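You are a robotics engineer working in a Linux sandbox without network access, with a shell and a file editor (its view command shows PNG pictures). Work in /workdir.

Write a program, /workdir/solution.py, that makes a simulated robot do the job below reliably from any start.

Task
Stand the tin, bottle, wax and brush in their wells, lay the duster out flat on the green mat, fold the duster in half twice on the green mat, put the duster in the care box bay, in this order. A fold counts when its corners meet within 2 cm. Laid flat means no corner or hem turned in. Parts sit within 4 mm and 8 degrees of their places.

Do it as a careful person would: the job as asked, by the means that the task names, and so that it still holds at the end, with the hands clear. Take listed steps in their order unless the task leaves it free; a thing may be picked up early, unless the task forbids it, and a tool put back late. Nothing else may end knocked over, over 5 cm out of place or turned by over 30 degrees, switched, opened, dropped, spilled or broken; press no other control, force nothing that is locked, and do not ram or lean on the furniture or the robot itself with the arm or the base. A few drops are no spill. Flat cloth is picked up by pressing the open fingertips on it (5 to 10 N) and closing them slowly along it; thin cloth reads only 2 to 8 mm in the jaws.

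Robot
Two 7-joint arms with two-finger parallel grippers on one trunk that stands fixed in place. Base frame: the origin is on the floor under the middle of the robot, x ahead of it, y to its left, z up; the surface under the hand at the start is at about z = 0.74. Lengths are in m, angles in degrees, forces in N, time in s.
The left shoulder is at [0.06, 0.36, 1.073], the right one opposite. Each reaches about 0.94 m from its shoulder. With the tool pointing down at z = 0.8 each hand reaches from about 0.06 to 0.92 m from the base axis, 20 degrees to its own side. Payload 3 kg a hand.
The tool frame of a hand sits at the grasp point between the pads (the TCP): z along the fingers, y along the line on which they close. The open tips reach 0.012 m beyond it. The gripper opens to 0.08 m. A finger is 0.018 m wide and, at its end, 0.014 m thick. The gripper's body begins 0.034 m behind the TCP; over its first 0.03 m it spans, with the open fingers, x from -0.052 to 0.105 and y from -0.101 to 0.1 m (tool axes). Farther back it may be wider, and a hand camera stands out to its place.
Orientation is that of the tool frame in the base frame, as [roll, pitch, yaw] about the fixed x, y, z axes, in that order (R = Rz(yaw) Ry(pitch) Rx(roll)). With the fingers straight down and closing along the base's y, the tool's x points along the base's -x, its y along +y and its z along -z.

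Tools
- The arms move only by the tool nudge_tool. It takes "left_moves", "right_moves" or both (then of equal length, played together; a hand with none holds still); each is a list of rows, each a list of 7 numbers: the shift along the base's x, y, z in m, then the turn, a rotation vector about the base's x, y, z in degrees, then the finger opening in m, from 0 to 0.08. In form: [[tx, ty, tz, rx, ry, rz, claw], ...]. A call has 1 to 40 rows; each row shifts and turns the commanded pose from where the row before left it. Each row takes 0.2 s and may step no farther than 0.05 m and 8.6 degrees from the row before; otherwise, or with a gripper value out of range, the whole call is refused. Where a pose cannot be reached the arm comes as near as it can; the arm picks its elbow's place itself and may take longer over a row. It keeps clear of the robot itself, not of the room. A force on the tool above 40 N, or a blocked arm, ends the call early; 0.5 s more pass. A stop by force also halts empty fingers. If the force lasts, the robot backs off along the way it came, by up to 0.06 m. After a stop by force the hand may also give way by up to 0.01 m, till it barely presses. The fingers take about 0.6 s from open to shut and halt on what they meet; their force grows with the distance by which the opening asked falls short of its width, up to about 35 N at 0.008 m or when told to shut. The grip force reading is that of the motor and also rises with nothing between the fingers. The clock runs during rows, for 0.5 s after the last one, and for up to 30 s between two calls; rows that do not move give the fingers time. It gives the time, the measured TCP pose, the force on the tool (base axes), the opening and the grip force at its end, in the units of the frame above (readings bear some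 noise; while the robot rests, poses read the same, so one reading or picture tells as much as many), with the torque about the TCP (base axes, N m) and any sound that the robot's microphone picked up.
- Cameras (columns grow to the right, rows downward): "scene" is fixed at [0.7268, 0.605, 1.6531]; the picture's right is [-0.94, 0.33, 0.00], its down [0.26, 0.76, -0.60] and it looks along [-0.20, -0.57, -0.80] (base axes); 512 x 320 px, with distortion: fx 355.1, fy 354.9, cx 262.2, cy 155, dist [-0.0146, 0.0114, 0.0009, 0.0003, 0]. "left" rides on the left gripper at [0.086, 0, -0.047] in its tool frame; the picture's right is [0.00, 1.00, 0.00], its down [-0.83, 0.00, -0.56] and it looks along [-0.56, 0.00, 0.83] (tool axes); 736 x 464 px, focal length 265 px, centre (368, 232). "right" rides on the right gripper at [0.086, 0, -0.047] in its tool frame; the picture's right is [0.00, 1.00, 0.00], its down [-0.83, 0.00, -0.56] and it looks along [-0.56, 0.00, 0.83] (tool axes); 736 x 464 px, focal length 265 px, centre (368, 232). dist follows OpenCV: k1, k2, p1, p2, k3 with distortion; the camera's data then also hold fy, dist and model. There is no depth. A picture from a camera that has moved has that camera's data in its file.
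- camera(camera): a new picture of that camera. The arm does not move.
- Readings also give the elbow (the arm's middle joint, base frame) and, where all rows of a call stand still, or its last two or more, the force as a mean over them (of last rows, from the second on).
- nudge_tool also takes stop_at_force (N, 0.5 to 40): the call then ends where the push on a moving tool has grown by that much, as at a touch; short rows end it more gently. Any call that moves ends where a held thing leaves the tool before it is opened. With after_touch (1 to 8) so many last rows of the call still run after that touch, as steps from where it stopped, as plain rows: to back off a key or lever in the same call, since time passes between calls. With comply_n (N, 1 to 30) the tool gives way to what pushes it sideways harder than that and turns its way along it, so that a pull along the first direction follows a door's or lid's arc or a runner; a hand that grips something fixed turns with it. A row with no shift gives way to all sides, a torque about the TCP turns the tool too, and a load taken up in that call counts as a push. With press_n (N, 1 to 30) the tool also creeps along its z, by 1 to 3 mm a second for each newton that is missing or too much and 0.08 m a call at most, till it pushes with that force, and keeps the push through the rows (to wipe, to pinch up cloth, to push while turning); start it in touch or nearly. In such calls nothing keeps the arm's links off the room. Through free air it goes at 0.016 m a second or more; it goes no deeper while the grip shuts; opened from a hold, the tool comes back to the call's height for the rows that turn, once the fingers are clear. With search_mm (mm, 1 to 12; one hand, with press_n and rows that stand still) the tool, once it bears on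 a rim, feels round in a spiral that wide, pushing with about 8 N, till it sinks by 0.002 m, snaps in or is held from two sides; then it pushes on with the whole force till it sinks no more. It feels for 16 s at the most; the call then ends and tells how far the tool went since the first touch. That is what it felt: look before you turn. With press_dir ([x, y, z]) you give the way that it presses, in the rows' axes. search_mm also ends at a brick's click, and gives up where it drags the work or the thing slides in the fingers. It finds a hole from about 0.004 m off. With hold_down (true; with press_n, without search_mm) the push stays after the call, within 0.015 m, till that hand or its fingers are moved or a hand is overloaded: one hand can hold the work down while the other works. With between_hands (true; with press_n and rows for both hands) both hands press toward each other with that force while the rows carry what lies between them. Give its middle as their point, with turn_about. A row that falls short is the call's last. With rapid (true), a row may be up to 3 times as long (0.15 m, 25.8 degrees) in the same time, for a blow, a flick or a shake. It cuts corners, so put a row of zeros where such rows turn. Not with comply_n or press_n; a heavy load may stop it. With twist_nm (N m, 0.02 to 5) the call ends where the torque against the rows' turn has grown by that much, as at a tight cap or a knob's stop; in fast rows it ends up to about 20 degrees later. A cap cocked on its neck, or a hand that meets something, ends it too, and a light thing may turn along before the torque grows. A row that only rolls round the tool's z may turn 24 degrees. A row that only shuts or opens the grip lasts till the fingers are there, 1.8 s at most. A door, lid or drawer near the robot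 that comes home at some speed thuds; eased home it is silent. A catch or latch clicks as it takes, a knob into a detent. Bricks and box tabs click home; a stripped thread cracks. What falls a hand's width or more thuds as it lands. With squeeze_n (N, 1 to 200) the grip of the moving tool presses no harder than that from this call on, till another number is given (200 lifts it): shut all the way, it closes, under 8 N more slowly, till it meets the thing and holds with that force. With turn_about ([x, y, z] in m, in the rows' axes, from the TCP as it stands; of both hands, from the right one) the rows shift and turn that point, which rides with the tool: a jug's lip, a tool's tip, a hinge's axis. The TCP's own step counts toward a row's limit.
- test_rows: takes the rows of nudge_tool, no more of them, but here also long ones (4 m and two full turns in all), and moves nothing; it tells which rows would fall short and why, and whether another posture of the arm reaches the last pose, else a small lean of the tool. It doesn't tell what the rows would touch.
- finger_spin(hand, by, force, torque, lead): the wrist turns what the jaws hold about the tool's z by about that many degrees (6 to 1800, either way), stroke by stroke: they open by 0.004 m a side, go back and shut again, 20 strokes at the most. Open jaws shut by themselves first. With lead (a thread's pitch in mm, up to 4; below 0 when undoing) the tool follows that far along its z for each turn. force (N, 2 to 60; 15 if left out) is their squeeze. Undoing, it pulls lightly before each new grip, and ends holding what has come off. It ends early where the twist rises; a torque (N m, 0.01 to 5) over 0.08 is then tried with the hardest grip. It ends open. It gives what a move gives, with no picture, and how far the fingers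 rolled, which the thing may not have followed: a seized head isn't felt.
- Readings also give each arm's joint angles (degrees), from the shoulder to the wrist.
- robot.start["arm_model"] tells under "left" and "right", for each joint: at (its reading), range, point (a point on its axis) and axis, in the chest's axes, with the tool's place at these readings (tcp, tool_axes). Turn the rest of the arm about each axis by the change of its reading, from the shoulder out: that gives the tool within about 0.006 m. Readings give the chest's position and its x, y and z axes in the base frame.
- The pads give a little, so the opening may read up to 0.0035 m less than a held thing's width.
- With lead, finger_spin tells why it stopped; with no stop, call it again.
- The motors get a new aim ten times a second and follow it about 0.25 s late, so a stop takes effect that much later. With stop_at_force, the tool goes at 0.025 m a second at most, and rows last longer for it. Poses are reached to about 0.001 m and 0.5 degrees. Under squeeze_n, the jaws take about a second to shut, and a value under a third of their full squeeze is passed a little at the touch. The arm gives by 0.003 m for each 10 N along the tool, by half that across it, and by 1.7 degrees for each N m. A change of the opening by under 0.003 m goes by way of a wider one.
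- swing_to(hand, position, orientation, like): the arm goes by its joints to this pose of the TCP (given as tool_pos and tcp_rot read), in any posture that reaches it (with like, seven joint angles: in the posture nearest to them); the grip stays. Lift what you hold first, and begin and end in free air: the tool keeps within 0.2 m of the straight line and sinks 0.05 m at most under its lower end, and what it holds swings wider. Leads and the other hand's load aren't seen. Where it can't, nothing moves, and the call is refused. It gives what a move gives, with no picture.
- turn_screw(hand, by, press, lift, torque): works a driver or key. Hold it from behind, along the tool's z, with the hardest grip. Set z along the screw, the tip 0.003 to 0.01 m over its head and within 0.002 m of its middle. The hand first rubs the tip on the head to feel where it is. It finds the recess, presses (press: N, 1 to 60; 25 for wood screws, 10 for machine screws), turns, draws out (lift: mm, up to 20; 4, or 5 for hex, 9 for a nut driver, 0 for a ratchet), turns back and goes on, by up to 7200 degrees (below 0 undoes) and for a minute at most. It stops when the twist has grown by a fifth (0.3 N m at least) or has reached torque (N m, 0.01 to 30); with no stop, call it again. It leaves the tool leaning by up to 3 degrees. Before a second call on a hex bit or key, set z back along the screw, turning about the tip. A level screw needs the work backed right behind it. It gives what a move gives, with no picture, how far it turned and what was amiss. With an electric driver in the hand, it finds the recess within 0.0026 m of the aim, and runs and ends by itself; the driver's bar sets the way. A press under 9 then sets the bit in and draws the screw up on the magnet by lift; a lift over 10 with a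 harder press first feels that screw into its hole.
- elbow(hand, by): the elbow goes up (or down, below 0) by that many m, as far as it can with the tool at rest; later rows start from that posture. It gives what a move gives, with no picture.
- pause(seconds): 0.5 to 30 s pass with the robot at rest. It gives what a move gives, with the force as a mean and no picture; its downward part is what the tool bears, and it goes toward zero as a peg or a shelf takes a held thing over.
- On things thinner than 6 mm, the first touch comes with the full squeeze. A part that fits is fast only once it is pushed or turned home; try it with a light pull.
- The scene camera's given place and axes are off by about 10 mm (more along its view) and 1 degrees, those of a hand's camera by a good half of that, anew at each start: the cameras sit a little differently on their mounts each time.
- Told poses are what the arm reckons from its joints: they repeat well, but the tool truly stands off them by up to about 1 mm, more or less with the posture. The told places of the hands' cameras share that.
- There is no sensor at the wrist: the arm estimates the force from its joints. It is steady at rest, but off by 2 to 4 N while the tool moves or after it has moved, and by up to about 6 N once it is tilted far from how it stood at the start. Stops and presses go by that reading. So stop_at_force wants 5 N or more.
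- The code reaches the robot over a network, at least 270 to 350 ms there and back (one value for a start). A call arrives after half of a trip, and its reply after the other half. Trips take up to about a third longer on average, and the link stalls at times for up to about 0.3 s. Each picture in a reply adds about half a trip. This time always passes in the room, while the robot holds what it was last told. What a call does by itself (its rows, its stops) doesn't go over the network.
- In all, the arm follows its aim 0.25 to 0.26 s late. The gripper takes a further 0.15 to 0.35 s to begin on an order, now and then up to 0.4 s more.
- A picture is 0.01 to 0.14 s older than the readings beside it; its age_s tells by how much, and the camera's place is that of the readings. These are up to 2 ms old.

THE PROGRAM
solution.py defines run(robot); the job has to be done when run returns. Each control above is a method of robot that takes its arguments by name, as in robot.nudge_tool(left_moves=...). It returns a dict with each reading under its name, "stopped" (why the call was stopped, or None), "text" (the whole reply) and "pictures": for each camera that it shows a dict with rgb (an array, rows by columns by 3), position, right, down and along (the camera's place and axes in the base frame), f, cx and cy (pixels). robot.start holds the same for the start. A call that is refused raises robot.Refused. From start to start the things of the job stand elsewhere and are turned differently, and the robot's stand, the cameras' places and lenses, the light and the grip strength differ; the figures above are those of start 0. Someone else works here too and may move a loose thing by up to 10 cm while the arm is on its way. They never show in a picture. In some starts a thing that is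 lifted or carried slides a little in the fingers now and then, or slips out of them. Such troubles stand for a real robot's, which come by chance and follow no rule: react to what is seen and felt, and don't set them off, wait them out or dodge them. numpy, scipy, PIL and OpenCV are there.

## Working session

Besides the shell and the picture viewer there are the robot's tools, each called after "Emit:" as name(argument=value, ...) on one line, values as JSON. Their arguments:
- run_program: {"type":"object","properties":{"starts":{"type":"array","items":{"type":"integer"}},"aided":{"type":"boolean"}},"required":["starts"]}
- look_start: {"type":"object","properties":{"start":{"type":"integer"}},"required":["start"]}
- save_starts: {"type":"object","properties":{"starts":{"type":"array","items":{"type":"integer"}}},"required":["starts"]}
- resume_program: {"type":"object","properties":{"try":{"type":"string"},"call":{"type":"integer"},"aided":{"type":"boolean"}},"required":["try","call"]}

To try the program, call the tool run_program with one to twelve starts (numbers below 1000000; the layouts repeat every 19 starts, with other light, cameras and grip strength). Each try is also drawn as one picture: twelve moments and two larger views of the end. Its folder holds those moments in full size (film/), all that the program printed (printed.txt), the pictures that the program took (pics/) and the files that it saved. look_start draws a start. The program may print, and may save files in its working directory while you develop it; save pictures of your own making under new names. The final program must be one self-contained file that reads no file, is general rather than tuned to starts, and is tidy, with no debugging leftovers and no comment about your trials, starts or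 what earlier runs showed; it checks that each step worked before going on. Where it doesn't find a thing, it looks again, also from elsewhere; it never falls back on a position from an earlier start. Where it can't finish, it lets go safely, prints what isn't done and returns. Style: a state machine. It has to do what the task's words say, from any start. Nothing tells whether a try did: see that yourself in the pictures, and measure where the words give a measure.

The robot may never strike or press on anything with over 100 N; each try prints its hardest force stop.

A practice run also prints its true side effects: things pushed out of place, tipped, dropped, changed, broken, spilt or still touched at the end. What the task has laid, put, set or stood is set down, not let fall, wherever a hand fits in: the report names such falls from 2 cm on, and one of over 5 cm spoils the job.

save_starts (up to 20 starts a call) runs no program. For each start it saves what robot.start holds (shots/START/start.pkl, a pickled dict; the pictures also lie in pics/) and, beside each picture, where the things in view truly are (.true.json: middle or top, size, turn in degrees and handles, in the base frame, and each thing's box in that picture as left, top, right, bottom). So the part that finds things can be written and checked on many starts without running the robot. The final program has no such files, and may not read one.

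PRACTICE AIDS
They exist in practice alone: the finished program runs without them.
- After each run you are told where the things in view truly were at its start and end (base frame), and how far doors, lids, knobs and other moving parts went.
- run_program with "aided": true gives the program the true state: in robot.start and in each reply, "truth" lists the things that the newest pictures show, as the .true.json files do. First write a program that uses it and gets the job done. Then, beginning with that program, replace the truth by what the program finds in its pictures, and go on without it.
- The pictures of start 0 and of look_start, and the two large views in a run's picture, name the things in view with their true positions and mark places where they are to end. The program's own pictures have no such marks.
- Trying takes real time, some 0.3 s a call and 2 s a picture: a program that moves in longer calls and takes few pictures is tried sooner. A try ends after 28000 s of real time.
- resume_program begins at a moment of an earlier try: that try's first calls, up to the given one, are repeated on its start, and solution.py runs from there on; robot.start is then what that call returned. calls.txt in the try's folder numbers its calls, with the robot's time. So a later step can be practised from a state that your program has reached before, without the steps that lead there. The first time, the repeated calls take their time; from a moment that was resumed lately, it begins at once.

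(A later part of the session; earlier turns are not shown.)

Emit:
run_program(starts=[19,20,21,22,23,24,25,26,28,29,32,33], aided=true)

```text
start 19: the program ran to its end; ended at 37 s after 20 calls; force stops 0; side effects: none; picture: runs/008_start19/film.png
truly, at the start (base frame, m): dubbin tin middle [0.516, -0.059, 0.754], turned -47.0 degrees; oil bottle middle [0.491, 0.395, 0.779], turned 116.0 degrees; wax block middle [0.525, 0.259, 0.757], turned 28.0 degrees; horsehair brush middle [0.511, 0.152, 0.757], turned -6.0 degrees; duster middle [0.75, -0.063, 0.759], its own corners [[0.72, 0.035, 0.741], [0.735, -0.064, 0.741], [0.814, -0.114, 0.755], [0.663, -0.088, 0.741]], 23% lying open; green mat top [0.678, -0.08, 0.74], turned -90.0 degrees; care box bay top [0.691, 0.245, 0.746], turned -90.0 degrees; pocket panel middle [0.768, -0.395, 0.759], turned -90.0 degrees; flap panel middle [0.858, -0.395, 0.759], turned -90.0 degrees; wooden care box middle [0.728, 0.245, 0.753], turned -90.0 degrees
truly, at the end (base frame, m): dubbin tin middle [0.516, -0.059, 0.754], turned -47.0 degrees; oil bottle middle [0.491, 0.395, 0.779], turned 116.0 degrees; wax block middle [0.525, 0.259, 0.757], turned 28.0 degrees; horsehair brush middle [0.511, 0.152, 0.757], turned -6.0 degrees; duster middle [0.75, -0.063, 0.759], its own corners [[0.72, 0.035, 0.741], [0.735, -0.064, 0.741], [0.814, -0.114, 0.755], [0.663, -0.088, 0.741]], 23% lying open; green mat top [0.678, -0.08, 0.74], turned -90.0 degrees; care box bay top [0.691, 0.245, 0.746], turned -90.0 degrees; wooden care box middle [0.728, 0.245, 0.753], turned -90.0 degrees
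truly, parts that move: order box right lid wing turns from 90 (shut) to 0 (open) degrees: 0 at the start, 0 to 0 on the way, 0 at the end; order box lid flap turns from 90 (shut) to 0 (open) degrees: 0 at the start, 0 to 0 on the way, 0 at the end; order box right back ear turns from 90 (shut) to 0 (open) degrees: 0 at the start, 0 to 0 on the way, 0 at the end; order box lid turns from 90 (shut) to 0 (open) degrees: 0 at the start, 0 to 0 on the way, 0 at the end

start 20: the program ran to its end; ended at 36 s after 20 calls; force stops 0; side effects: none; picture: runs/008_start20/film.png
truly, at the start (base frame, m): dubbin tin middle [0.475, 0.015, 0.754], turned 110.0 degrees; oil bottle middle [0.415, 0.154, 0.779], turned 110.0 degrees; wax block middle [0.477, 0.118, 0.757], turned 51.0 degrees; horsehair brush middle [0.538, 0.363, 0.757], turned -93.0 degrees; duster middle [0.644, -0.105, 0.757], its own corners [[0.561, -0.01, 0.742], [0.638, -0.084, 0.741], [0.776, -0.12, 0.741], [0.579, -0.137, 0.741]], 28% lying open; green mat top [0.628, -0.13, 0.74], turned -90.0 degrees; care box bay top [0.641, 0.195, 0.746], turned -90.0 degrees; wooden care box middle [0.678, 0.195, 0.753], turned -90.0 degrees; order box lid flap middle [0.648, 0.537, 0.741], turned to 0.0 degrees (shut 90.0, open 0.0); pocket panel middle [0.718, -0.445, 0.759], turned -90.0 degrees
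truly, at the end (base frame, m): dubbin tin middle [0.475, 0.015, 0.754], turned 110.0 degrees; oil bottle middle [0.415, 0.154, 0.779], turned 110.0 degrees; wax block middle [0.477, 0.118, 0.757], turned 51.0 degrees; horsehair brush middle [0.538, 0.363, 0.757], turned -93.0 degrees; duster middle [0.644, -0.105, 0.757], its own corners [[0.561, -0.01, 0.742], [0.638, -0.084, 0.741], [0.776, -0.12, 0.741], [0.579, -0.137, 0.741]], 28% lying open; green mat top [0.628, -0.13, 0.74], turned -90.0 degrees; care box bay top [0.641, 0.195, 0.746], turned -90.0 degrees; order box lid flap middle [0.648, 0.537, 0.741], turned to 0.0 degrees (shut 90.0, open 0.0); wooden care box middle [0.678, 0.195, 0.753], turned -90.0 degrees; order box right lid wing middle [0.539, 0.638, 0.741], turned to 0.0 degrees (shut 90.0, open 0.0); order box lid middle [0.648, 0.641, 0.741], turned to 0.0 degrees (shut 90.0, open 0.0); order box left lid wing middle [0.757, 0.638, 0.741], turned to 0.0 degrees (shut 90.0, open 0.0); pocket panel middle [0.718, -0.445, 0.759], turned -90.0 degrees; order box right back ear middle [0.53, 0.75, 0.741], turned to 0.0 degrees (shut 90.0, open 0.0); order box back wall middle [0.648, 0.749, 0.741], turned to -0.0 degrees (shut 90.0, open 0.0)
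truly, parts that move: order box lid flap turns from 90 (shut) to 0 (open) degrees: 0 at the start, 0 to 0 on the way, 0 at the end; order box right lid wing turns from 90 (shut) to 0 (open) degrees: 0 at the start, 0 to 0 on the way, 0 at the end; order box right back ear turns from 90 (shut) to 0 (open) degrees: 0 at the start, 0 to 0 on the way, 0 at the end; order box lid turns from 90 (shut) to 0 (open) degrees: 0 at the start, 0 to 0 on the way, 0 at the end; order box back wall turns from 90 (shut) to 0 (open) degrees: -0 at the start, -0 to -0 on the way, -0 at the end; order box left lid wing turns from 90 (shut) to 0 (open) degrees: 0 at the start, 0 to 0 on the way, 0 at the end

start 21: the program ran to its end; ended at 35 s after 20 calls; force stops 0; side effects: none; picture: runs/008_start21/film.png
truly, at the start (base frame, m): dubbin tin middle [0.391, 0.13, 0.754], turned 131.0 degrees; oil bottle middle [0.426, 0.237, 0.779], turned -109.0 degrees; wax block middle [0.51, -0.164, 0.757], turned -140.0 degrees; horsehair brush middle [0.411, 0.017, 0.757], turned 117.0 degrees; duster middle [0.588, -0.202, 0.761], its own corners [[0.581, -0.094, 0.741], [0.581, -0.187, 0.741], [0.673, -0.309, 0.747], [0.543, -0.158, 0.75]], 19% lying open; green mat top [0.578, -0.23, 0.74], turned -90.0 degrees; care box bay top [0.591, 0.095, 0.746], turned -90.0 degrees; wooden care box middle [0.628, 0.095, 0.753], turned -90.0 degrees; pocket panel middle [0.668, -0.545, 0.759], turned -90.0 degrees; order box lid flap middle [0.598, 0.437, 0.741], turned to 0.0 degrees (shut 90.0, open 0.0); flap panel middle [0.758, -0.545, 0.759], turned -90.0 degrees; panel rest middle [0.773, -0.545, 0.748], turned -90.0 degrees; order box right lid wing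 middle [0.489, 0.538, 0.741], turned to 0.0 degrees (shut 90.0, open 0.0); order box lid middle [0.598, 0.541, 0.741], turned to 0.0 degrees (shut 90.0, open 0.0)
truly, at the end (base frame, m): dubbin tin middle [0.391, 0.13, 0.754], turned 131.0 degrees; oil bottle middle [0.426, 0.237, 0.779], turned -109.0 degrees; wax block middle [0.51, -0.164, 0.757], turned -140.0 degrees; horsehair brush middle [0.411, 0.017, 0.757], turned 117.0 degrees; duster middle [0.588, -0.202, 0.761], its own corners [[0.581, -0.094, 0.741], [0.581, -0.187, 0.741], [0.673, -0.309, 0.747], [0.543, -0.158, 0.75]], 19% lying open; green mat top [0.578, -0.23, 0.74], turned -90.0 degrees; care box bay top [0.591, 0.095, 0.746], turned -90.0 degrees; wooden care box middle [0.628, 0.095, 0.753], turned -90.0 degrees; pocket panel middle [0.668, -0.545, 0.759], turned -90.0 degrees; flap panel middle [0.758, -0.545, 0.759], turned -90.0 degrees
truly, parts that move: order box lid flap turns from 90 (shut) to 0 (open) degrees: 0 at the start, 0 to 0 on the way, 0 at the end; order box right lid wing turns from 90 (shut) to 0 (open) degrees: 0 at the start, 0 to 0 on the way, 0 at the end; order box lid turns from 90 (shut) to 0 (open) degrees: 0 at the start, 0 to 0 on the way, 0 at the end; order box back wall turns from 90 (shut) to 0 (open) degrees: -0 at the start, -0 to -0 on the way, -0 at the end; order box left lid wing turns from 90 (shut) to 0 (open) degrees: 0 at the start, 0 to 0 on the way, 0 at the end; order box left back ear turns from 90 (shut) to 0 (open) degrees: 0 at the start, 0 to 0 on the way, 0 at the end

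start 22: the program ran to its end; ended at 35 s after 20 calls; force stops 0; side effects: none; picture: runs/008_start22/film.png
truly, at the start (base frame, m): dubbin tin middle [0.465, 0.283, 0.754], turned -109.0 degrees; oil bottle middle [0.442, 0.139, 0.779], turned 144.0 degrees; wax block middle [0.477, 0.006, 0.757], turned 159.0 degrees; horsehair brush middle [0.498, -0.071, 0.757], turned -122.0 degrees; duster middle [0.62, -0.273, 0.759], its own corners [[0.615, -0.166, 0.741], [0.624, -0.263, 0.741], [0.706, -0.378, 0.741], [0.566, -0.225, 0.741]], 20% lying open; green mat top [0.628, -0.23, 0.74], turned -90.0 degrees; care box bay top [0.641, 0.095, 0.746], turned -90.0 degrees; wooden care box middle [0.678, 0.095, 0.753], turned -90.0 degrees; order box lid flap middle [0.648, 0.438, 0.741], turned to 0.0 degrees (shut 90.0, open 0.0); order box right lid wing middle [0.539, 0.538, 0.741], turned to 0.0 degrees (shut 90.0, open 0.0); order box lid middle [0.648, 0.541, 0.741], turned to 0.0 degrees (shut 90.0, open 0.0); order box left lid wing middle [0.757, 0.538, 0.741], turned to 0.0 degrees (shut 90.0, open 0.0)
truly, at the end (base frame, m): dubbin tin middle [0.465, 0.283, 0.754], turned -109.0 degrees; oil bottle middle [0.442, 0.139, 0.779], turned 144.0 degrees; wax block middle [0.477, 0.006, 0.757], turned 159.0 degrees; horsehair brush middle [0.498, -0.071, 0.757], turned -122.0 degrees; duster middle [0.62, -0.273, 0.759], its own corners [[0.615, -0.166, 0.741], [0.624, -0.263, 0.741], [0.706, -0.378, 0.741], [0.566, -0.225, 0.741]], 20% lying open; green mat top [0.628, -0.23, 0.74], turned -90.0 degrees; care box bay top [0.641, 0.095, 0.746], turned -90.0 degrees; wooden care box middle [0.678, 0.095, 0.753], turned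 -90.0 degrees; pocket panel middle [0.718, -0.545, 0.759], turned -90.0 degrees
truly, parts that move: order box lid flap turns from 90 (shut) to 0 (open) degrees: 0 at the start, 0 to 0 on the way, 0 at the end; order box right lid wing turns from 90 (shut) to 0 (open) degrees: 0 at the start, 0 to 0 on the way, 0 at the end; order box lid turns from 90 (shut) to 0 (open) degrees: 0 at the start, 0 to 0 on the way, 0 at the end; order box left lid wing turns from 90 (shut) to 0 (open) degrees: 0 at the start, 0 to 0 on the way, 0 at the end; order box right back ear turns from 90 (shut) to 0 (open) degrees: 0 at the start, 0 to 0 on the way, 0 at the end; order box right side turns from 90 (shut) to 0 (open) degrees: 0 at the start, 0 to 0 on the way, 0 at the end; order box back wall turns from 90 (shut) to 0 (open) degrees: -0 at the start, -0 to -0 on the way, -0 at the end

start 23: the program ran to its end; ended at 38 s after 20 calls; force stops 0; side effects: none; picture: runs/008_start23/film.png
truly, at the start (base frame, m): dubbin tin middle [0.39, 0.328, 0.754], turned -102.0 degrees; oil bottle middle [0.54, 0.42, 0.779], turned -92.0 degrees; wax block middle [0.44, 0.246, 0.757], turned 98.0 degrees; horsehair brush middle [0.589, 0.079, 0.757], turned -108.0 degrees; duster middle [0.55, -0.101, 0.761], its own corners [[0.49, -0.003, 0.741], [0.542, -0.098, 0.741], [0.671, -0.155, 0.748], [0.484, -0.101, 0.741]], 22% lying open; green mat top [0.578, -0.08, 0.74], turned -90.0 degrees; care box bay top [0.591, 0.245, 0.746], turned -90.0 degrees; wooden care box middle [0.628, 0.245, 0.753], turned -90.0 degrees; ring tab middle [0.863, -0.317, 0.759], turned -90.0 degrees; pocket panel middle [0.668, -0.395, 0.759], turned -90.0 degrees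; flap panel middle [0.758, -0.395, 0.759], turned -90.0 degrees; order box lid flap middle [0.598, 0.588, 0.741], turned to 0.0 degrees (shut 90.0, open 0.0); panel rest middle [0.773, -0.395, 0.748], turned -90.0 degrees; cat badge middle [0.861, -0.395, 0.759], turned -90.0 degrees
truly, at the end (base frame, m): dubbin tin middle [0.39, 0.328, 0.754], turned -102.0 degrees; oil bottle middle [0.54, 0.42, 0.779], turned -92.0 degrees; wax block middle [0.44, 0.246, 0.757], turned 98.0 degrees; horsehair brush middle [0.589, 0.079, 0.757], turned -108.0 degrees; duster middle [0.55, -0.101, 0.761], its own corners [[0.49, -0.003, 0.741], [0.542, -0.098, 0.741], [0.671, -0.155, 0.748], [0.484, -0.101, 0.741]], 22% lying open; green mat top [0.578, -0.08, 0.74], turned -90.0 degrees; care box bay top [0.591, 0.245, 0.746], turned -90.0 degrees; wooden care box middle [0.628, 0.245, 0.753], turned -90.0 degrees; pocket panel middle [0.668, -0.395, 0.759], turned -90.0 degrees; small satchel middle [0.75, -0.65, 0.77], turned -90.0 degrees
truly, parts that move: order box lid flap turns from 90 (shut) to 0 (open) degrees: 0 at the start, 0 to 0 on the way, 0 at the end; order box right lid wing turns from 90 (shut) to 0 (open) degrees: 0 at the start, 0 to 0 on the way, 0 at the end; order box lid turns from 90 (shut) to 0 (open) degrees: 0 at the start, 0 to 0 on the way, 0 at the end; order box back wall turns from 90 (shut) to 0 (open) degrees: -0 at the start, -0 to -0 on the way, -0 at the end; order box left lid wing turns from 90 (shut) to 0 (open) degrees: 0 at the start, 0 to 0 on the way, 0 at the end

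start 24: the program ran to its end; ended at 36 s after 20 calls; force stops 0; side effects: none; picture: runs/008_start24/film.png
truly, at the start (base frame, m): dubbin tin middle [0.53, 0.37, 0.754], turned -20.0 degrees; oil bottle middle [0.655, 0.374, 0.779], turned 52.0 degrees; wax block middle [0.611, -0.049, 0.757], turned -94.0 degrees; horsehair brush middle [0.499, 0.119, 0.757], turned 158.0 degrees; duster middle [0.729, -0.167, 0.761], its own corners [[0.71, -0.055, 0.744], [0.734, -0.153, 0.741], [0.825, -0.261, 0.741], [0.676, -0.123, 0.77]], 19% lying open; green mat top [0.678, -0.13, 0.74], turned -90.0 degrees; care box bay top [0.691, 0.195, 0.746], turned -90.0 degrees; wooden care box middle [0.728, 0.195, 0.753], turned -90.0 degrees; order box lid flap middle [0.698, 0.538, 0.741], turned to 0.0 degrees (shut 90.0, open 0.0)
truly, at the end (base frame, m): dubbin tin middle [0.53, 0.37, 0.754], turned -20.0 degrees; oil bottle middle [0.655, 0.374, 0.779], turned 52.0 degrees; wax block middle [0.611, -0.049, 0.757], turned -94.0 degrees; horsehair brush middle [0.499, 0.119, 0.757], turned 158.0 degrees; duster middle [0.729, -0.167, 0.761], its own corners [[0.71, -0.055, 0.744], [0.734, -0.153, 0.741], [0.825, -0.261, 0.741], [0.676, -0.123, 0.77]], 19% lying open; green mat top [0.678, -0.13, 0.74], turned -90.0 degrees; care box bay top [0.691, 0.195, 0.746], turned -90.0 degrees; wooden care box middle [0.728, 0.195, 0.753], turned -90.0 degrees
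truly, parts that move: order box lid flap turns from 90 (shut) to 0 (open) degrees: 0 at the start, 0 to 0 on the way, 0 at the end; order box right lid wing turns from 90 (shut) to 0 (open) degrees: 0 at the start, 0 to 0 on the way, 0 at the end; order box right back ear turns from 90 (shut) to 0 (open) degrees: 0 at the start, 0 to 0 on the way, 0 at the end; order box lid turns from 90 (shut) to 0 (open) degrees: 0 at the start, 0 to 0 on the way, 0 at the end; order box left lid wing turns from 90 (shut) to 0 (open) degrees: 0 at the start, 0 to 0 on the way, 0 at the end; order box back wall turns from 90 (shut) to 0 (open) degrees: -0 at the start, -0 to -0 on the way, -0 at the end; order box left back ear turns from 90 (shut) to 0 (open) degrees: 0 at the start, 0 to 0 on the way, 0 at the end

start 25: the program ran to its end; ended at 38 s after 20 calls; force stops 0; side effects: none; picture: runs/008_start25/film.png
truly, at the start (base frame, m): dubbin tin middle [0.37, 0.273, 0.754], turned 39.0 degrees; oil bottle middle [0.447, 0.363, 0.779], turned -109.0 degrees; wax block middle [0.354, -0.01, 0.757], turned 84.0 degrees; horsehair brush middle [0.398, 0.113, 0.757], turned -167.0 degrees; duster middle [0.55, -0.121, 0.76], its own corners [[0.522, -0.017, 0.741], [0.542, -0.124, 0.741], [0.656, -0.205, 0.755], [0.465, -0.116, 0.741]], 26% lying open; green mat top [0.528, -0.13, 0.74], turned -90.0 degrees; care box bay top [0.541, 0.195, 0.746], turned -90.0 degrees; pocket panel middle [0.618, -0.445, 0.759], turned -90.0 degrees; ring tab middle [0.813, -0.367, 0.759], turned -90.0 degrees; flap panel middle [0.708, -0.445, 0.759], turned -90.0 degrees; wooden care box middle [0.578, 0.195, 0.753], turned -90.0 degrees; panel rest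 middle [0.723, -0.445, 0.748], turned -90.0 degrees; cat badge middle [0.81, -0.445, 0.759], turned -90.0 degrees; order box lid flap middle [0.548, 0.537, 0.741], turned to 0.0 degrees (shut 90.0, open 0.0); ring tab middle [0.813, -0.523, 0.759], turned -90.0 degrees
truly, at the end (base frame, m): dubbin tin middle [0.37, 0.273, 0.754], turned 39.0 degrees; oil bottle middle [0.447, 0.363, 0.779], turned -109.0 degrees; wax block middle [0.354, -0.01, 0.757], turned 84.0 degrees; horsehair brush middle [0.398, 0.113, 0.757], turned -167.0 degrees; duster middle [0.55, -0.121, 0.76], its own corners [[0.522, -0.017, 0.741], [0.542, -0.124, 0.741], [0.656, -0.205, 0.755], [0.465, -0.116, 0.741]], 26% lying open; green mat top [0.528, -0.13, 0.74], turned -90.0 degrees; care box bay top [0.541, 0.195, 0.746], turned -90.0 degrees; wooden care box middle [0.578, 0.195, 0.753], turned -90.0 degrees; pocket panel middle [0.618, -0.445, 0.759], turned -90.0 degrees; flap panel middle [0.708, -0.445, 0.759], turned -90.0 degrees; small satchel middle [0.7, -0.7, 0.77], turned -90.0 degrees; panel rest middle [0.723, -0.445, 0.748], turned -90.0 degrees
truly, parts that move: order box lid flap turns from 90 (shut) to 0 (open) degrees: 0 at the start, 0 to 0 on the way, 0 at the end; order box lid turns from 90 (shut) to 0 (open) degrees: 0 at the start, 0 to 0 on the way, 0 at the end; order box back wall turns from 90 (shut) to 0 (open) degrees: -0 at the start, -0 to -0 on the way, -0 at the end; order box left lid wing turns from 90 (shut) to 0 (open) degrees: 0 at the start, 0 to 0 on the way, 0 at the end; order box left back ear turns from 90 (shut) to 0 (open) degrees: 0 at the start, 0 to 0 on the way, 0 at the end; order box right lid wing turns from 90 (shut) to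 0 (open) degrees: 0 at the start, 0 to 0 on the way, 0 at the end

start 26: the program ran to its end; ended at 37 s after 20 calls; force stops 0; side effects: none; picture: runs/008_start26/film.png
truly, at the start (base frame, m): dubbin tin middle [0.538, 0.155, 0.754], turned -83.0 degrees; oil bottle middle [0.626, 0.274, 0.779], turned -161.0 degrees; wax block middle [0.545, 0.091, 0.757], turned -13.0 degrees; horsehair brush middle [0.506, 0.237, 0.757], turned 115.0 degrees; duster middle [0.71, -0.206, 0.761], its own corners [[0.635, -0.095, 0.744], [0.692, -0.233, 0.741], [0.85, -0.225, 0.741], [0.631, -0.231, 0.754]], 22% lying open; green mat top [0.678, -0.23, 0.74], turned -90.0 degrees; care box bay top [0.691, 0.095, 0.746], turned -90.0 degrees; wooden care box middle [0.728, 0.095, 0.753], turned -90.0 degrees; order box lid flap middle [0.698, 0.437, 0.741], turned to 0.0 degrees (shut 90.0, open 0.0); pocket panel middle [0.768, -0.545, 0.759], turned -90.0 degrees; order box right lid wing middle [0.589, 0.538, 0.741], turned to 0.0 degrees (shut 90.0, open 0.0)
truly, at the end (base frame, m): dubbin tin middle [0.538, 0.155, 0.754], turned -83.0 degrees; oil bottle middle [0.626, 0.274, 0.779], turned -161.0 degrees; wax block middle [0.545, 0.091, 0.757], turned -13.0 degrees; horsehair brush middle [0.506, 0.237, 0.757], turned 115.0 degrees; duster middle [0.71, -0.206, 0.761], its own corners [[0.635, -0.095, 0.744], [0.692, -0.233, 0.741], [0.85, -0.225, 0.741], [0.631, -0.231, 0.754]], 22% lying open; green mat top [0.678, -0.23, 0.74], turned -90.0 degrees; care box bay top [0.691, 0.095, 0.746], turned -90.0 degrees; wooden care box middle [0.728, 0.095, 0.753], turned -90.0 degrees; order box lid flap middle [0.698, 0.437, 0.741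], turned to 0.0 degrees (shut 90.0, open 0.0); order box lid middle [0.698, 0.541, 0.741], turned to 0.0 degrees (shut 90.0, open 0.0)
truly, parts that move: order box lid flap turns from 90 (shut) to 0 (open) degrees: 0 at the start, 0 to 0 on the way, 0 at the end; order box right lid wing turns from 90 (shut) to 0 (open) degrees: 0 at the start, 0 to 0 on the way, 0 at the end; order box right back ear turns from 90 (shut) to 0 (open) degrees: 0 at the start, 0 to 0 on the way, 0 at the end; order box lid turns from 90 (shut) to 0 (open) degrees: 0 at the start, 0 to 0 on the way, 0 at the end; order box right side turns from 90 (shut) to 0 (open) degrees: 0 at the start, 0 to 0 on the way, 0 at the end; order box back wall turns from 90 (shut) to 0 (open) degrees: -0 at the start, -0 to -0 on the way, -0 at the end; order box left lid wing turns from 90 (shut) to 0 (open) degrees: 0 at the start, 0 to 0 on the way, 0 at the end

start 28: the program ran to its end; ended at 37 s after 20 calls; force stops 0; side effects: none; picture: runs/008_start28/film.png
truly, at the start (base frame, m): dubbin tin middle [0.49, 0.147, 0.754], turned -65.0 degrees; oil bottle middle [0.472, 0.238, 0.779], turned -149.0 degrees; wax block middle [0.578, 0.203, 0.757], turned 14.0 degrees; horsehair brush middle [0.536, -0.051, 0.757], turned -78.0 degrees; duster middle [0.676, -0.336, 0.756], its own corners [[0.683, -0.201, 0.745], [0.684, -0.308, 0.741], [0.772, -0.44, 0.741], [0.565, -0.34, 0.741]], 33% lying open; green mat top [0.678, -0.28, 0.74], turned -90.0 degrees; care box bay top [0.691, 0.045, 0.746], turned -90.0 degrees; wooden care box middle [0.728, 0.045, 0.753], turned -90.0 degrees; order box lid flap middle [0.698, 0.387, 0.741], turned to 0.0 degrees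 (shut 90.0, open 0.0); order box right lid wing middle [0.589, 0.488, 0.741], turned to 0.0 degrees (shut 90.0, open 0.0)
truly, at the end (base frame, m): dubbin tin middle [0.49, 0.147, 0.754], turned -65.0 degrees; oil bottle middle [0.472, 0.238, 0.779], turned -149.0 degrees; wax block middle [0.578, 0.203, 0.757], turned 14.0 degrees; horsehair brush middle [0.536, -0.051, 0.757], turned -78.0 degrees; duster middle [0.676, -0.336, 0.756], its own corners [[0.683, -0.201, 0.745], [0.684, -0.308, 0.741], [0.772, -0.44, 0.741], [0.565, -0.34, 0.741]], 33% lying open; green mat top [0.678, -0.28, 0.74], turned -90.0 degrees; care box bay top [0.691, 0.045, 0.746], turned -90.0 degrees; wooden care box middle [0.728, 0.045, 0.753], turned -90.0 degrees
truly, parts that move: order box lid flap turns from 90 (shut) to 0 (open) degrees: 0 at the start, 0 to 0 on the way, 0 at the end; order box right lid wing turns from 90 (shut) to 0 (open) degrees: 0 at the start, 0 to 0 on the way, 0 at the end; order box right back ear turns from 90 (shut) to 0 (open) degrees: 0 at the start, 0 to 0 on the way, 0 at the end; order box right side turns from 90 (shut) to 0 (open) degrees: 0 at the start, 0 to 0 on the way, 0 at the end; order box lid turns from 90 (shut) to 0 (open) degrees: 0 at the start, 0 to 0 on the way, 0 at the end; order box back wall turns from 90 (shut) to 0 (open) degrees: -0 at the start, -0 to -0 on the way, -0 at the end; order box right front ear turns from 90 (shut) to 0 (open) degrees: -0 at the start, -0 to -0 on the way, -0 at the end; order box left lid wing turns from 90 (shut) to 0 (open) degrees: 0 at the start, 0 to 0 on the way, 0 at the end

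start 29: the program ran to its end; ended at 34 s after 17 calls; force stops 0; side effects: none; picture: runs/008_start29/film.png
truly, at the start (base frame, m): dubbin tin middle [0.609, 0.21, 0.754], turned 82.0 degrees; oil bottle middle [0.536, 0.047, 0.779], turned -109.0 degrees; wax block middle [0.552, -0.011, 0.757], turned 105.0 degrees; horsehair brush middle [0.666, -0.189, 0.757], turned -180.0 degrees; duster middle [0.721, -0.299, 0.761], its own corners [[0.653, -0.223, 0.744], [0.714, -0.289, 0.741], [0.836, -0.356, 0.746], [0.659, -0.288, 0.741]], 24% lying open; green mat top [0.728, -0.28, 0.74], turned -90.0 degrees; care box bay top [0.741, 0.045, 0.746], turned -90.0 degrees
truly, at the end (base frame, m): dubbin tin middle [0.609, 0.21, 0.754], turned 82.0 degrees; oil bottle middle [0.536, 0.047, 0.779], turned -109.0 degrees; wax block middle [0.552, -0.011, 0.757], turned 105.0 degrees; horsehair brush middle [0.666, -0.189, 0.757], turned -180.0 degrees; duster middle [0.721, -0.299, 0.761], its own corners [[0.653, -0.223, 0.744], [0.714, -0.289, 0.741], [0.836, -0.356, 0.746], [0.659, -0.288, 0.741]], 24% lying open; green mat top [0.728, -0.28, 0.74], turned -90.0 degrees; care box bay top [0.741, 0.045, 0.746], turned -90.0 degrees; wooden care box middle [0.778, 0.045, 0.753], turned -90.0 degrees
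truly, parts that move: order box right lid wing turns from 90 (shut) to 0 (open) degrees: 0 at the start, 0 to 0 on the way, 0 at the end; order box right back ear turns from 90 (shut) to 0 (open) degrees: 0 at the start, 0 to 0 on the way, 0 at the end; order box right side turns from 90 (shut) to 0 (open) degrees: 0 at the start, 0 to 0 on the way, 0 at the end; order box lid turns from 90 (shut) to 0 (open) degrees: 0 at the start, 0 to 0 on the way, 0 at the end; order box lid flap turns from 90 (shut) to 0 (open) degrees: 0 at the start, 0 to 0 on the way, 0 at the end; order box left lid wing turns from 90 (shut) to 0 (open) degrees: 0 at the start, 0 to 0 on the way, 0 at the end

start 32: the program ran to its end; ended at 36 s after 20 calls; force stops 0; side effects: none; picture: runs/008_start32/film.png
truly, at the start (base frame, m): dubbin tin middle [0.427, 0.103, 0.754], turned -108.0 degrees; oil bottle middle [0.375, 0.197, 0.779], turned -99.0 degrees; wax block middle [0.405, 0.034, 0.757], turned 57.0 degrees; horsehair brush middle [0.498, -0.052, 0.757], turned 58.0 degrees; duster middle [0.571, -0.16, 0.762], its own corners [[0.487, -0.091, 0.742], [0.57, -0.141, 0.741], [0.708, -0.174, 0.741], [0.502, -0.177, 0.754]], 19% lying open; green mat top [0.578, -0.18, 0.74], turned -90.0 degrees; care box bay top [0.591, 0.145, 0.746], turned -90.0 degrees; wooden care box middle [0.628, 0.145, 0.753], turned -90.0 degrees; order box lid flap middle [0.598, 0.487, 0.741], turned to 0.0 degrees (shut 90.0, open 0.0); pocket panel middle [0.668, -0.495, 0.759], turned -90.0 degrees
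truly, at the end (base frame, m): dubbin tin middle [0.427, 0.103, 0.754], turned -108.0 degrees; oil bottle middle [0.375, 0.197, 0.779], turned -99.0 degrees; wax block middle [0.405, 0.034, 0.757], turned 57.0 degrees; horsehair brush middle [0.498, -0.052, 0.757], turned 58.0 degrees; duster middle [0.571, -0.16, 0.762], its own corners [[0.487, -0.091, 0.742], [0.57, -0.141, 0.741], [0.708, -0.174, 0.741], [0.502, -0.177, 0.754]], 19% lying open; green mat top [0.578, -0.18, 0.74], turned -90.0 degrees; care box bay top [0.591, 0.145, 0.746], turned -90.0 degrees; wooden care box middle [0.628, 0.145, 0.753], turned -90.0 degrees; pocket panel middle [0.668, -0.495, 0.759], turned -90.0 degrees; flap panel middle [0.758, -0.495, 0.759], turned -90.0 degrees
truly, parts that move: order box lid flap turns from 90 (shut) to 0 (open) degrees: 0 at the start, 0 to 0 on the way, 0 at the end; order box right lid wing turns from 90 (shut) to 0 (open) degrees: 0 at the start, 0 to 0 on the way, 0 at the end; order box right back ear turns from 90 (shut) to 0 (open) degrees: 0 at the start, 0 to 0 on the way, 0 at the end; order box lid turns from 90 (shut) to 0 (open) degrees: 0 at the start, 0 to 0 on the way, 0 at the end; order box back wall turns from 90 (shut) to 0 (open) degrees: -0 at the start, -0 to -0 on the way, -0 at the end; order box right side turns from 90 (shut) to 0 (open) degrees: 0 at the start, 0 to 0 on the way, 0 at the end; order box left lid wing turns from 90 (shut) to 0 (open) degrees: 0 at the start, 0 to 0 on the way, 0 at the end

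start 33: the program ran to its end; ended at 34 s after 20 calls; force stops 0; side effects: none; picture: runs/008_start33/film.png
truly, at the start (base frame, m): dubbin tin middle [0.573, 0.184, 0.754], turned -171.0 degrees; oil bottle middle [0.716, 0.011, 0.779], turned -123.0 degrees; wax block middle [0.608, -0.015, 0.757], turned 136.0 degrees; horsehair brush middle [0.562, 0.104, 0.757], turned 153.0 degrees; duster middle [0.757, -0.147, 0.765], its own corners [[0.695, -0.063, 0.741], [0.755, -0.146, 0.741], [0.881, -0.18, 0.748], [0.701, -0.137, 0.741]], 18% lying open; green mat top [0.728, -0.13, 0.74], turned -90.0 degrees; care box bay top [0.741, 0.195, 0.746], turned -90.0 degrees; wooden care box middle [0.778, 0.195, 0.753], turned -90.0 degrees; order box lid flap middle [0.748, 0.537, 0.741], turned to 0.0 degrees (shut 90.0, open 0.0); pocket panel middle [0.818, -0.445, 0.759], turned -90.0 degrees
truly, at the end (base frame, m): dubbin tin middle [0.573, 0.184, 0.754], turned -171.0 degrees; oil bottle middle [0.716, 0.011, 0.779], turned -123.0 degrees; wax block middle [0.608, -0.015, 0.757], turned 136.0 degrees; horsehair brush middle [0.562, 0.104, 0.757], turned 153.0 degrees; duster middle [0.757, -0.147, 0.765], its own corners [[0.695, -0.063, 0.741], [0.755, -0.146, 0.741], [0.881, -0.18, 0.748], [0.701, -0.137, 0.741]], 18% lying open; green mat top [0.728, -0.13, 0.74], turned -90.0 degrees; care box bay top [0.741, 0.195, 0.746], turned -90.0 degrees; wooden care box middle [0.778, 0.195, 0.753], turned -90.0 degrees
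truly, parts that move: order box lid flap turns from 90 (shut) to 0 (open) degrees: 0 at the start, 0 to 0 on the way, 0 at the end; order box right lid wing turns from 90 (shut) to 0 (open) degrees: 0 at the start, 0 to 0 on the way, 0 at the end; order box right back ear turns from 90 (shut) to 0 (open) degrees: 0 at the start, 0 to 0 on the way, 0 at the end
```

```bash
cd /workdir
python3 - <<'E'
import cv2,numpy as np,glob
rows=[]
for s in (19,21,23,25,29,33):
    f=sorted(glob.glob(f'runs/008_start{s}/pics/*.png')); f=[x for x in f if 'scene' not in x][:6]
    rows.append(np.hstack([cv2.resize(cv2.imread(x),(332,209),interpolation=cv2.INTER_AREA) for x in f]))
cv2.imwrite('v/m.png',np.vstack(rows))
E
grep -h "^#" runs/008_start29/log.txt | cut -c1-150 | head -12
```

```text
#1 t=3.1 r=3 left [0.3996, 0.5203, 1.0199] rot [-179.9, 0.0, 134.9] F [-2.0, -0.4, 1.0] w 0.08 q [15, -34, -39, 153, -25, 58, -51]  
#1 t=3.1 r=3 right [0.698, -0.2344, 1.007] rot [179.7, -9.0, -90.1] F [0.2, 0.8, -1.3] w 0.08 q [7, 22, 7, 97, -13, 64, -70]  
#2 pic right 002_right.png ([[0.653, -0.223, 0.744], [0.714, -0.289, 0.741], [0.836, -0.356, 0.746], [0.659, -0.288, 0.741]], 0.24, 0.808)
#3 t=7.0 r=9 right [0.5932, -0.2811, 1.0535] rot [179.8, -34.3, 0.4] F [-0.5, 2.2, -2.7] w 0.08 q [1, -10, 6, 146, -17, 10, -158]  
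#4 pic right 005_right.png ([[0.653, -0.223, 0.744], [0.714, -0.289, 0.741], [0.836, -0.356, 0.746], [0.659, -0.288, 0.741]], 0.24, 0.808)
#5 t=11.8 r=16 left [0.6787, 0.0321, 0.9897] rot [-179.9, -8.9, 90.0] F [-2.5, 0.3, 0.5] w 0.08 q [42, 35, -16, 81, 2, 70, -62]  
#5 t=11.8 r=16 right [0.3993, -0.5209, 1.0201] rot [-180.0, 0.1, -135.4] F [1.4, -0.2, -1.4] w 0.08 q [-30, -27, 4, 154, 2, 53, -72]  
#6 pic left 007_left.png ([[0.653, -0.223, 0.744], [0.714, -0.289, 0.741], [0.836, -0.356, 0.746], [0.659, -0.288, 0.741]], 0.24, 0.808)
#7 t=15.8 r=20 left [0.5337, 0.0149, 1.0148] rot [179.9, -34.1, 0.0] F [-2.6, -1.1, 0.6] w 0.08 q [48, 3, -11, 132, -49, 26, -102]  
#8 pic left 010_left.png ([[0.653, -0.223, 0.744], [0.714, -0.289, 0.741], [0.836, -0.356, 0.746], [0.659, -0.288, 0.741]], 0.24, 0.808)
#9 t=22.1 r=27 left [0.6114, 0.2119, 0.8628] rot [-179.9, -0.2, 170.9] F [-2.0, -0.3, 0.7] w 0.08 q [40, 24, -25, 122, 17, 37, -6]  
#10 pic left 013_left.png ([[0.653, -0.223, 0.744], [0.714, -0.289, 0.741], [0.836, -0.356, 0.746], [0.659, -0.288, 0.741]], 0.24, 0.808)
```

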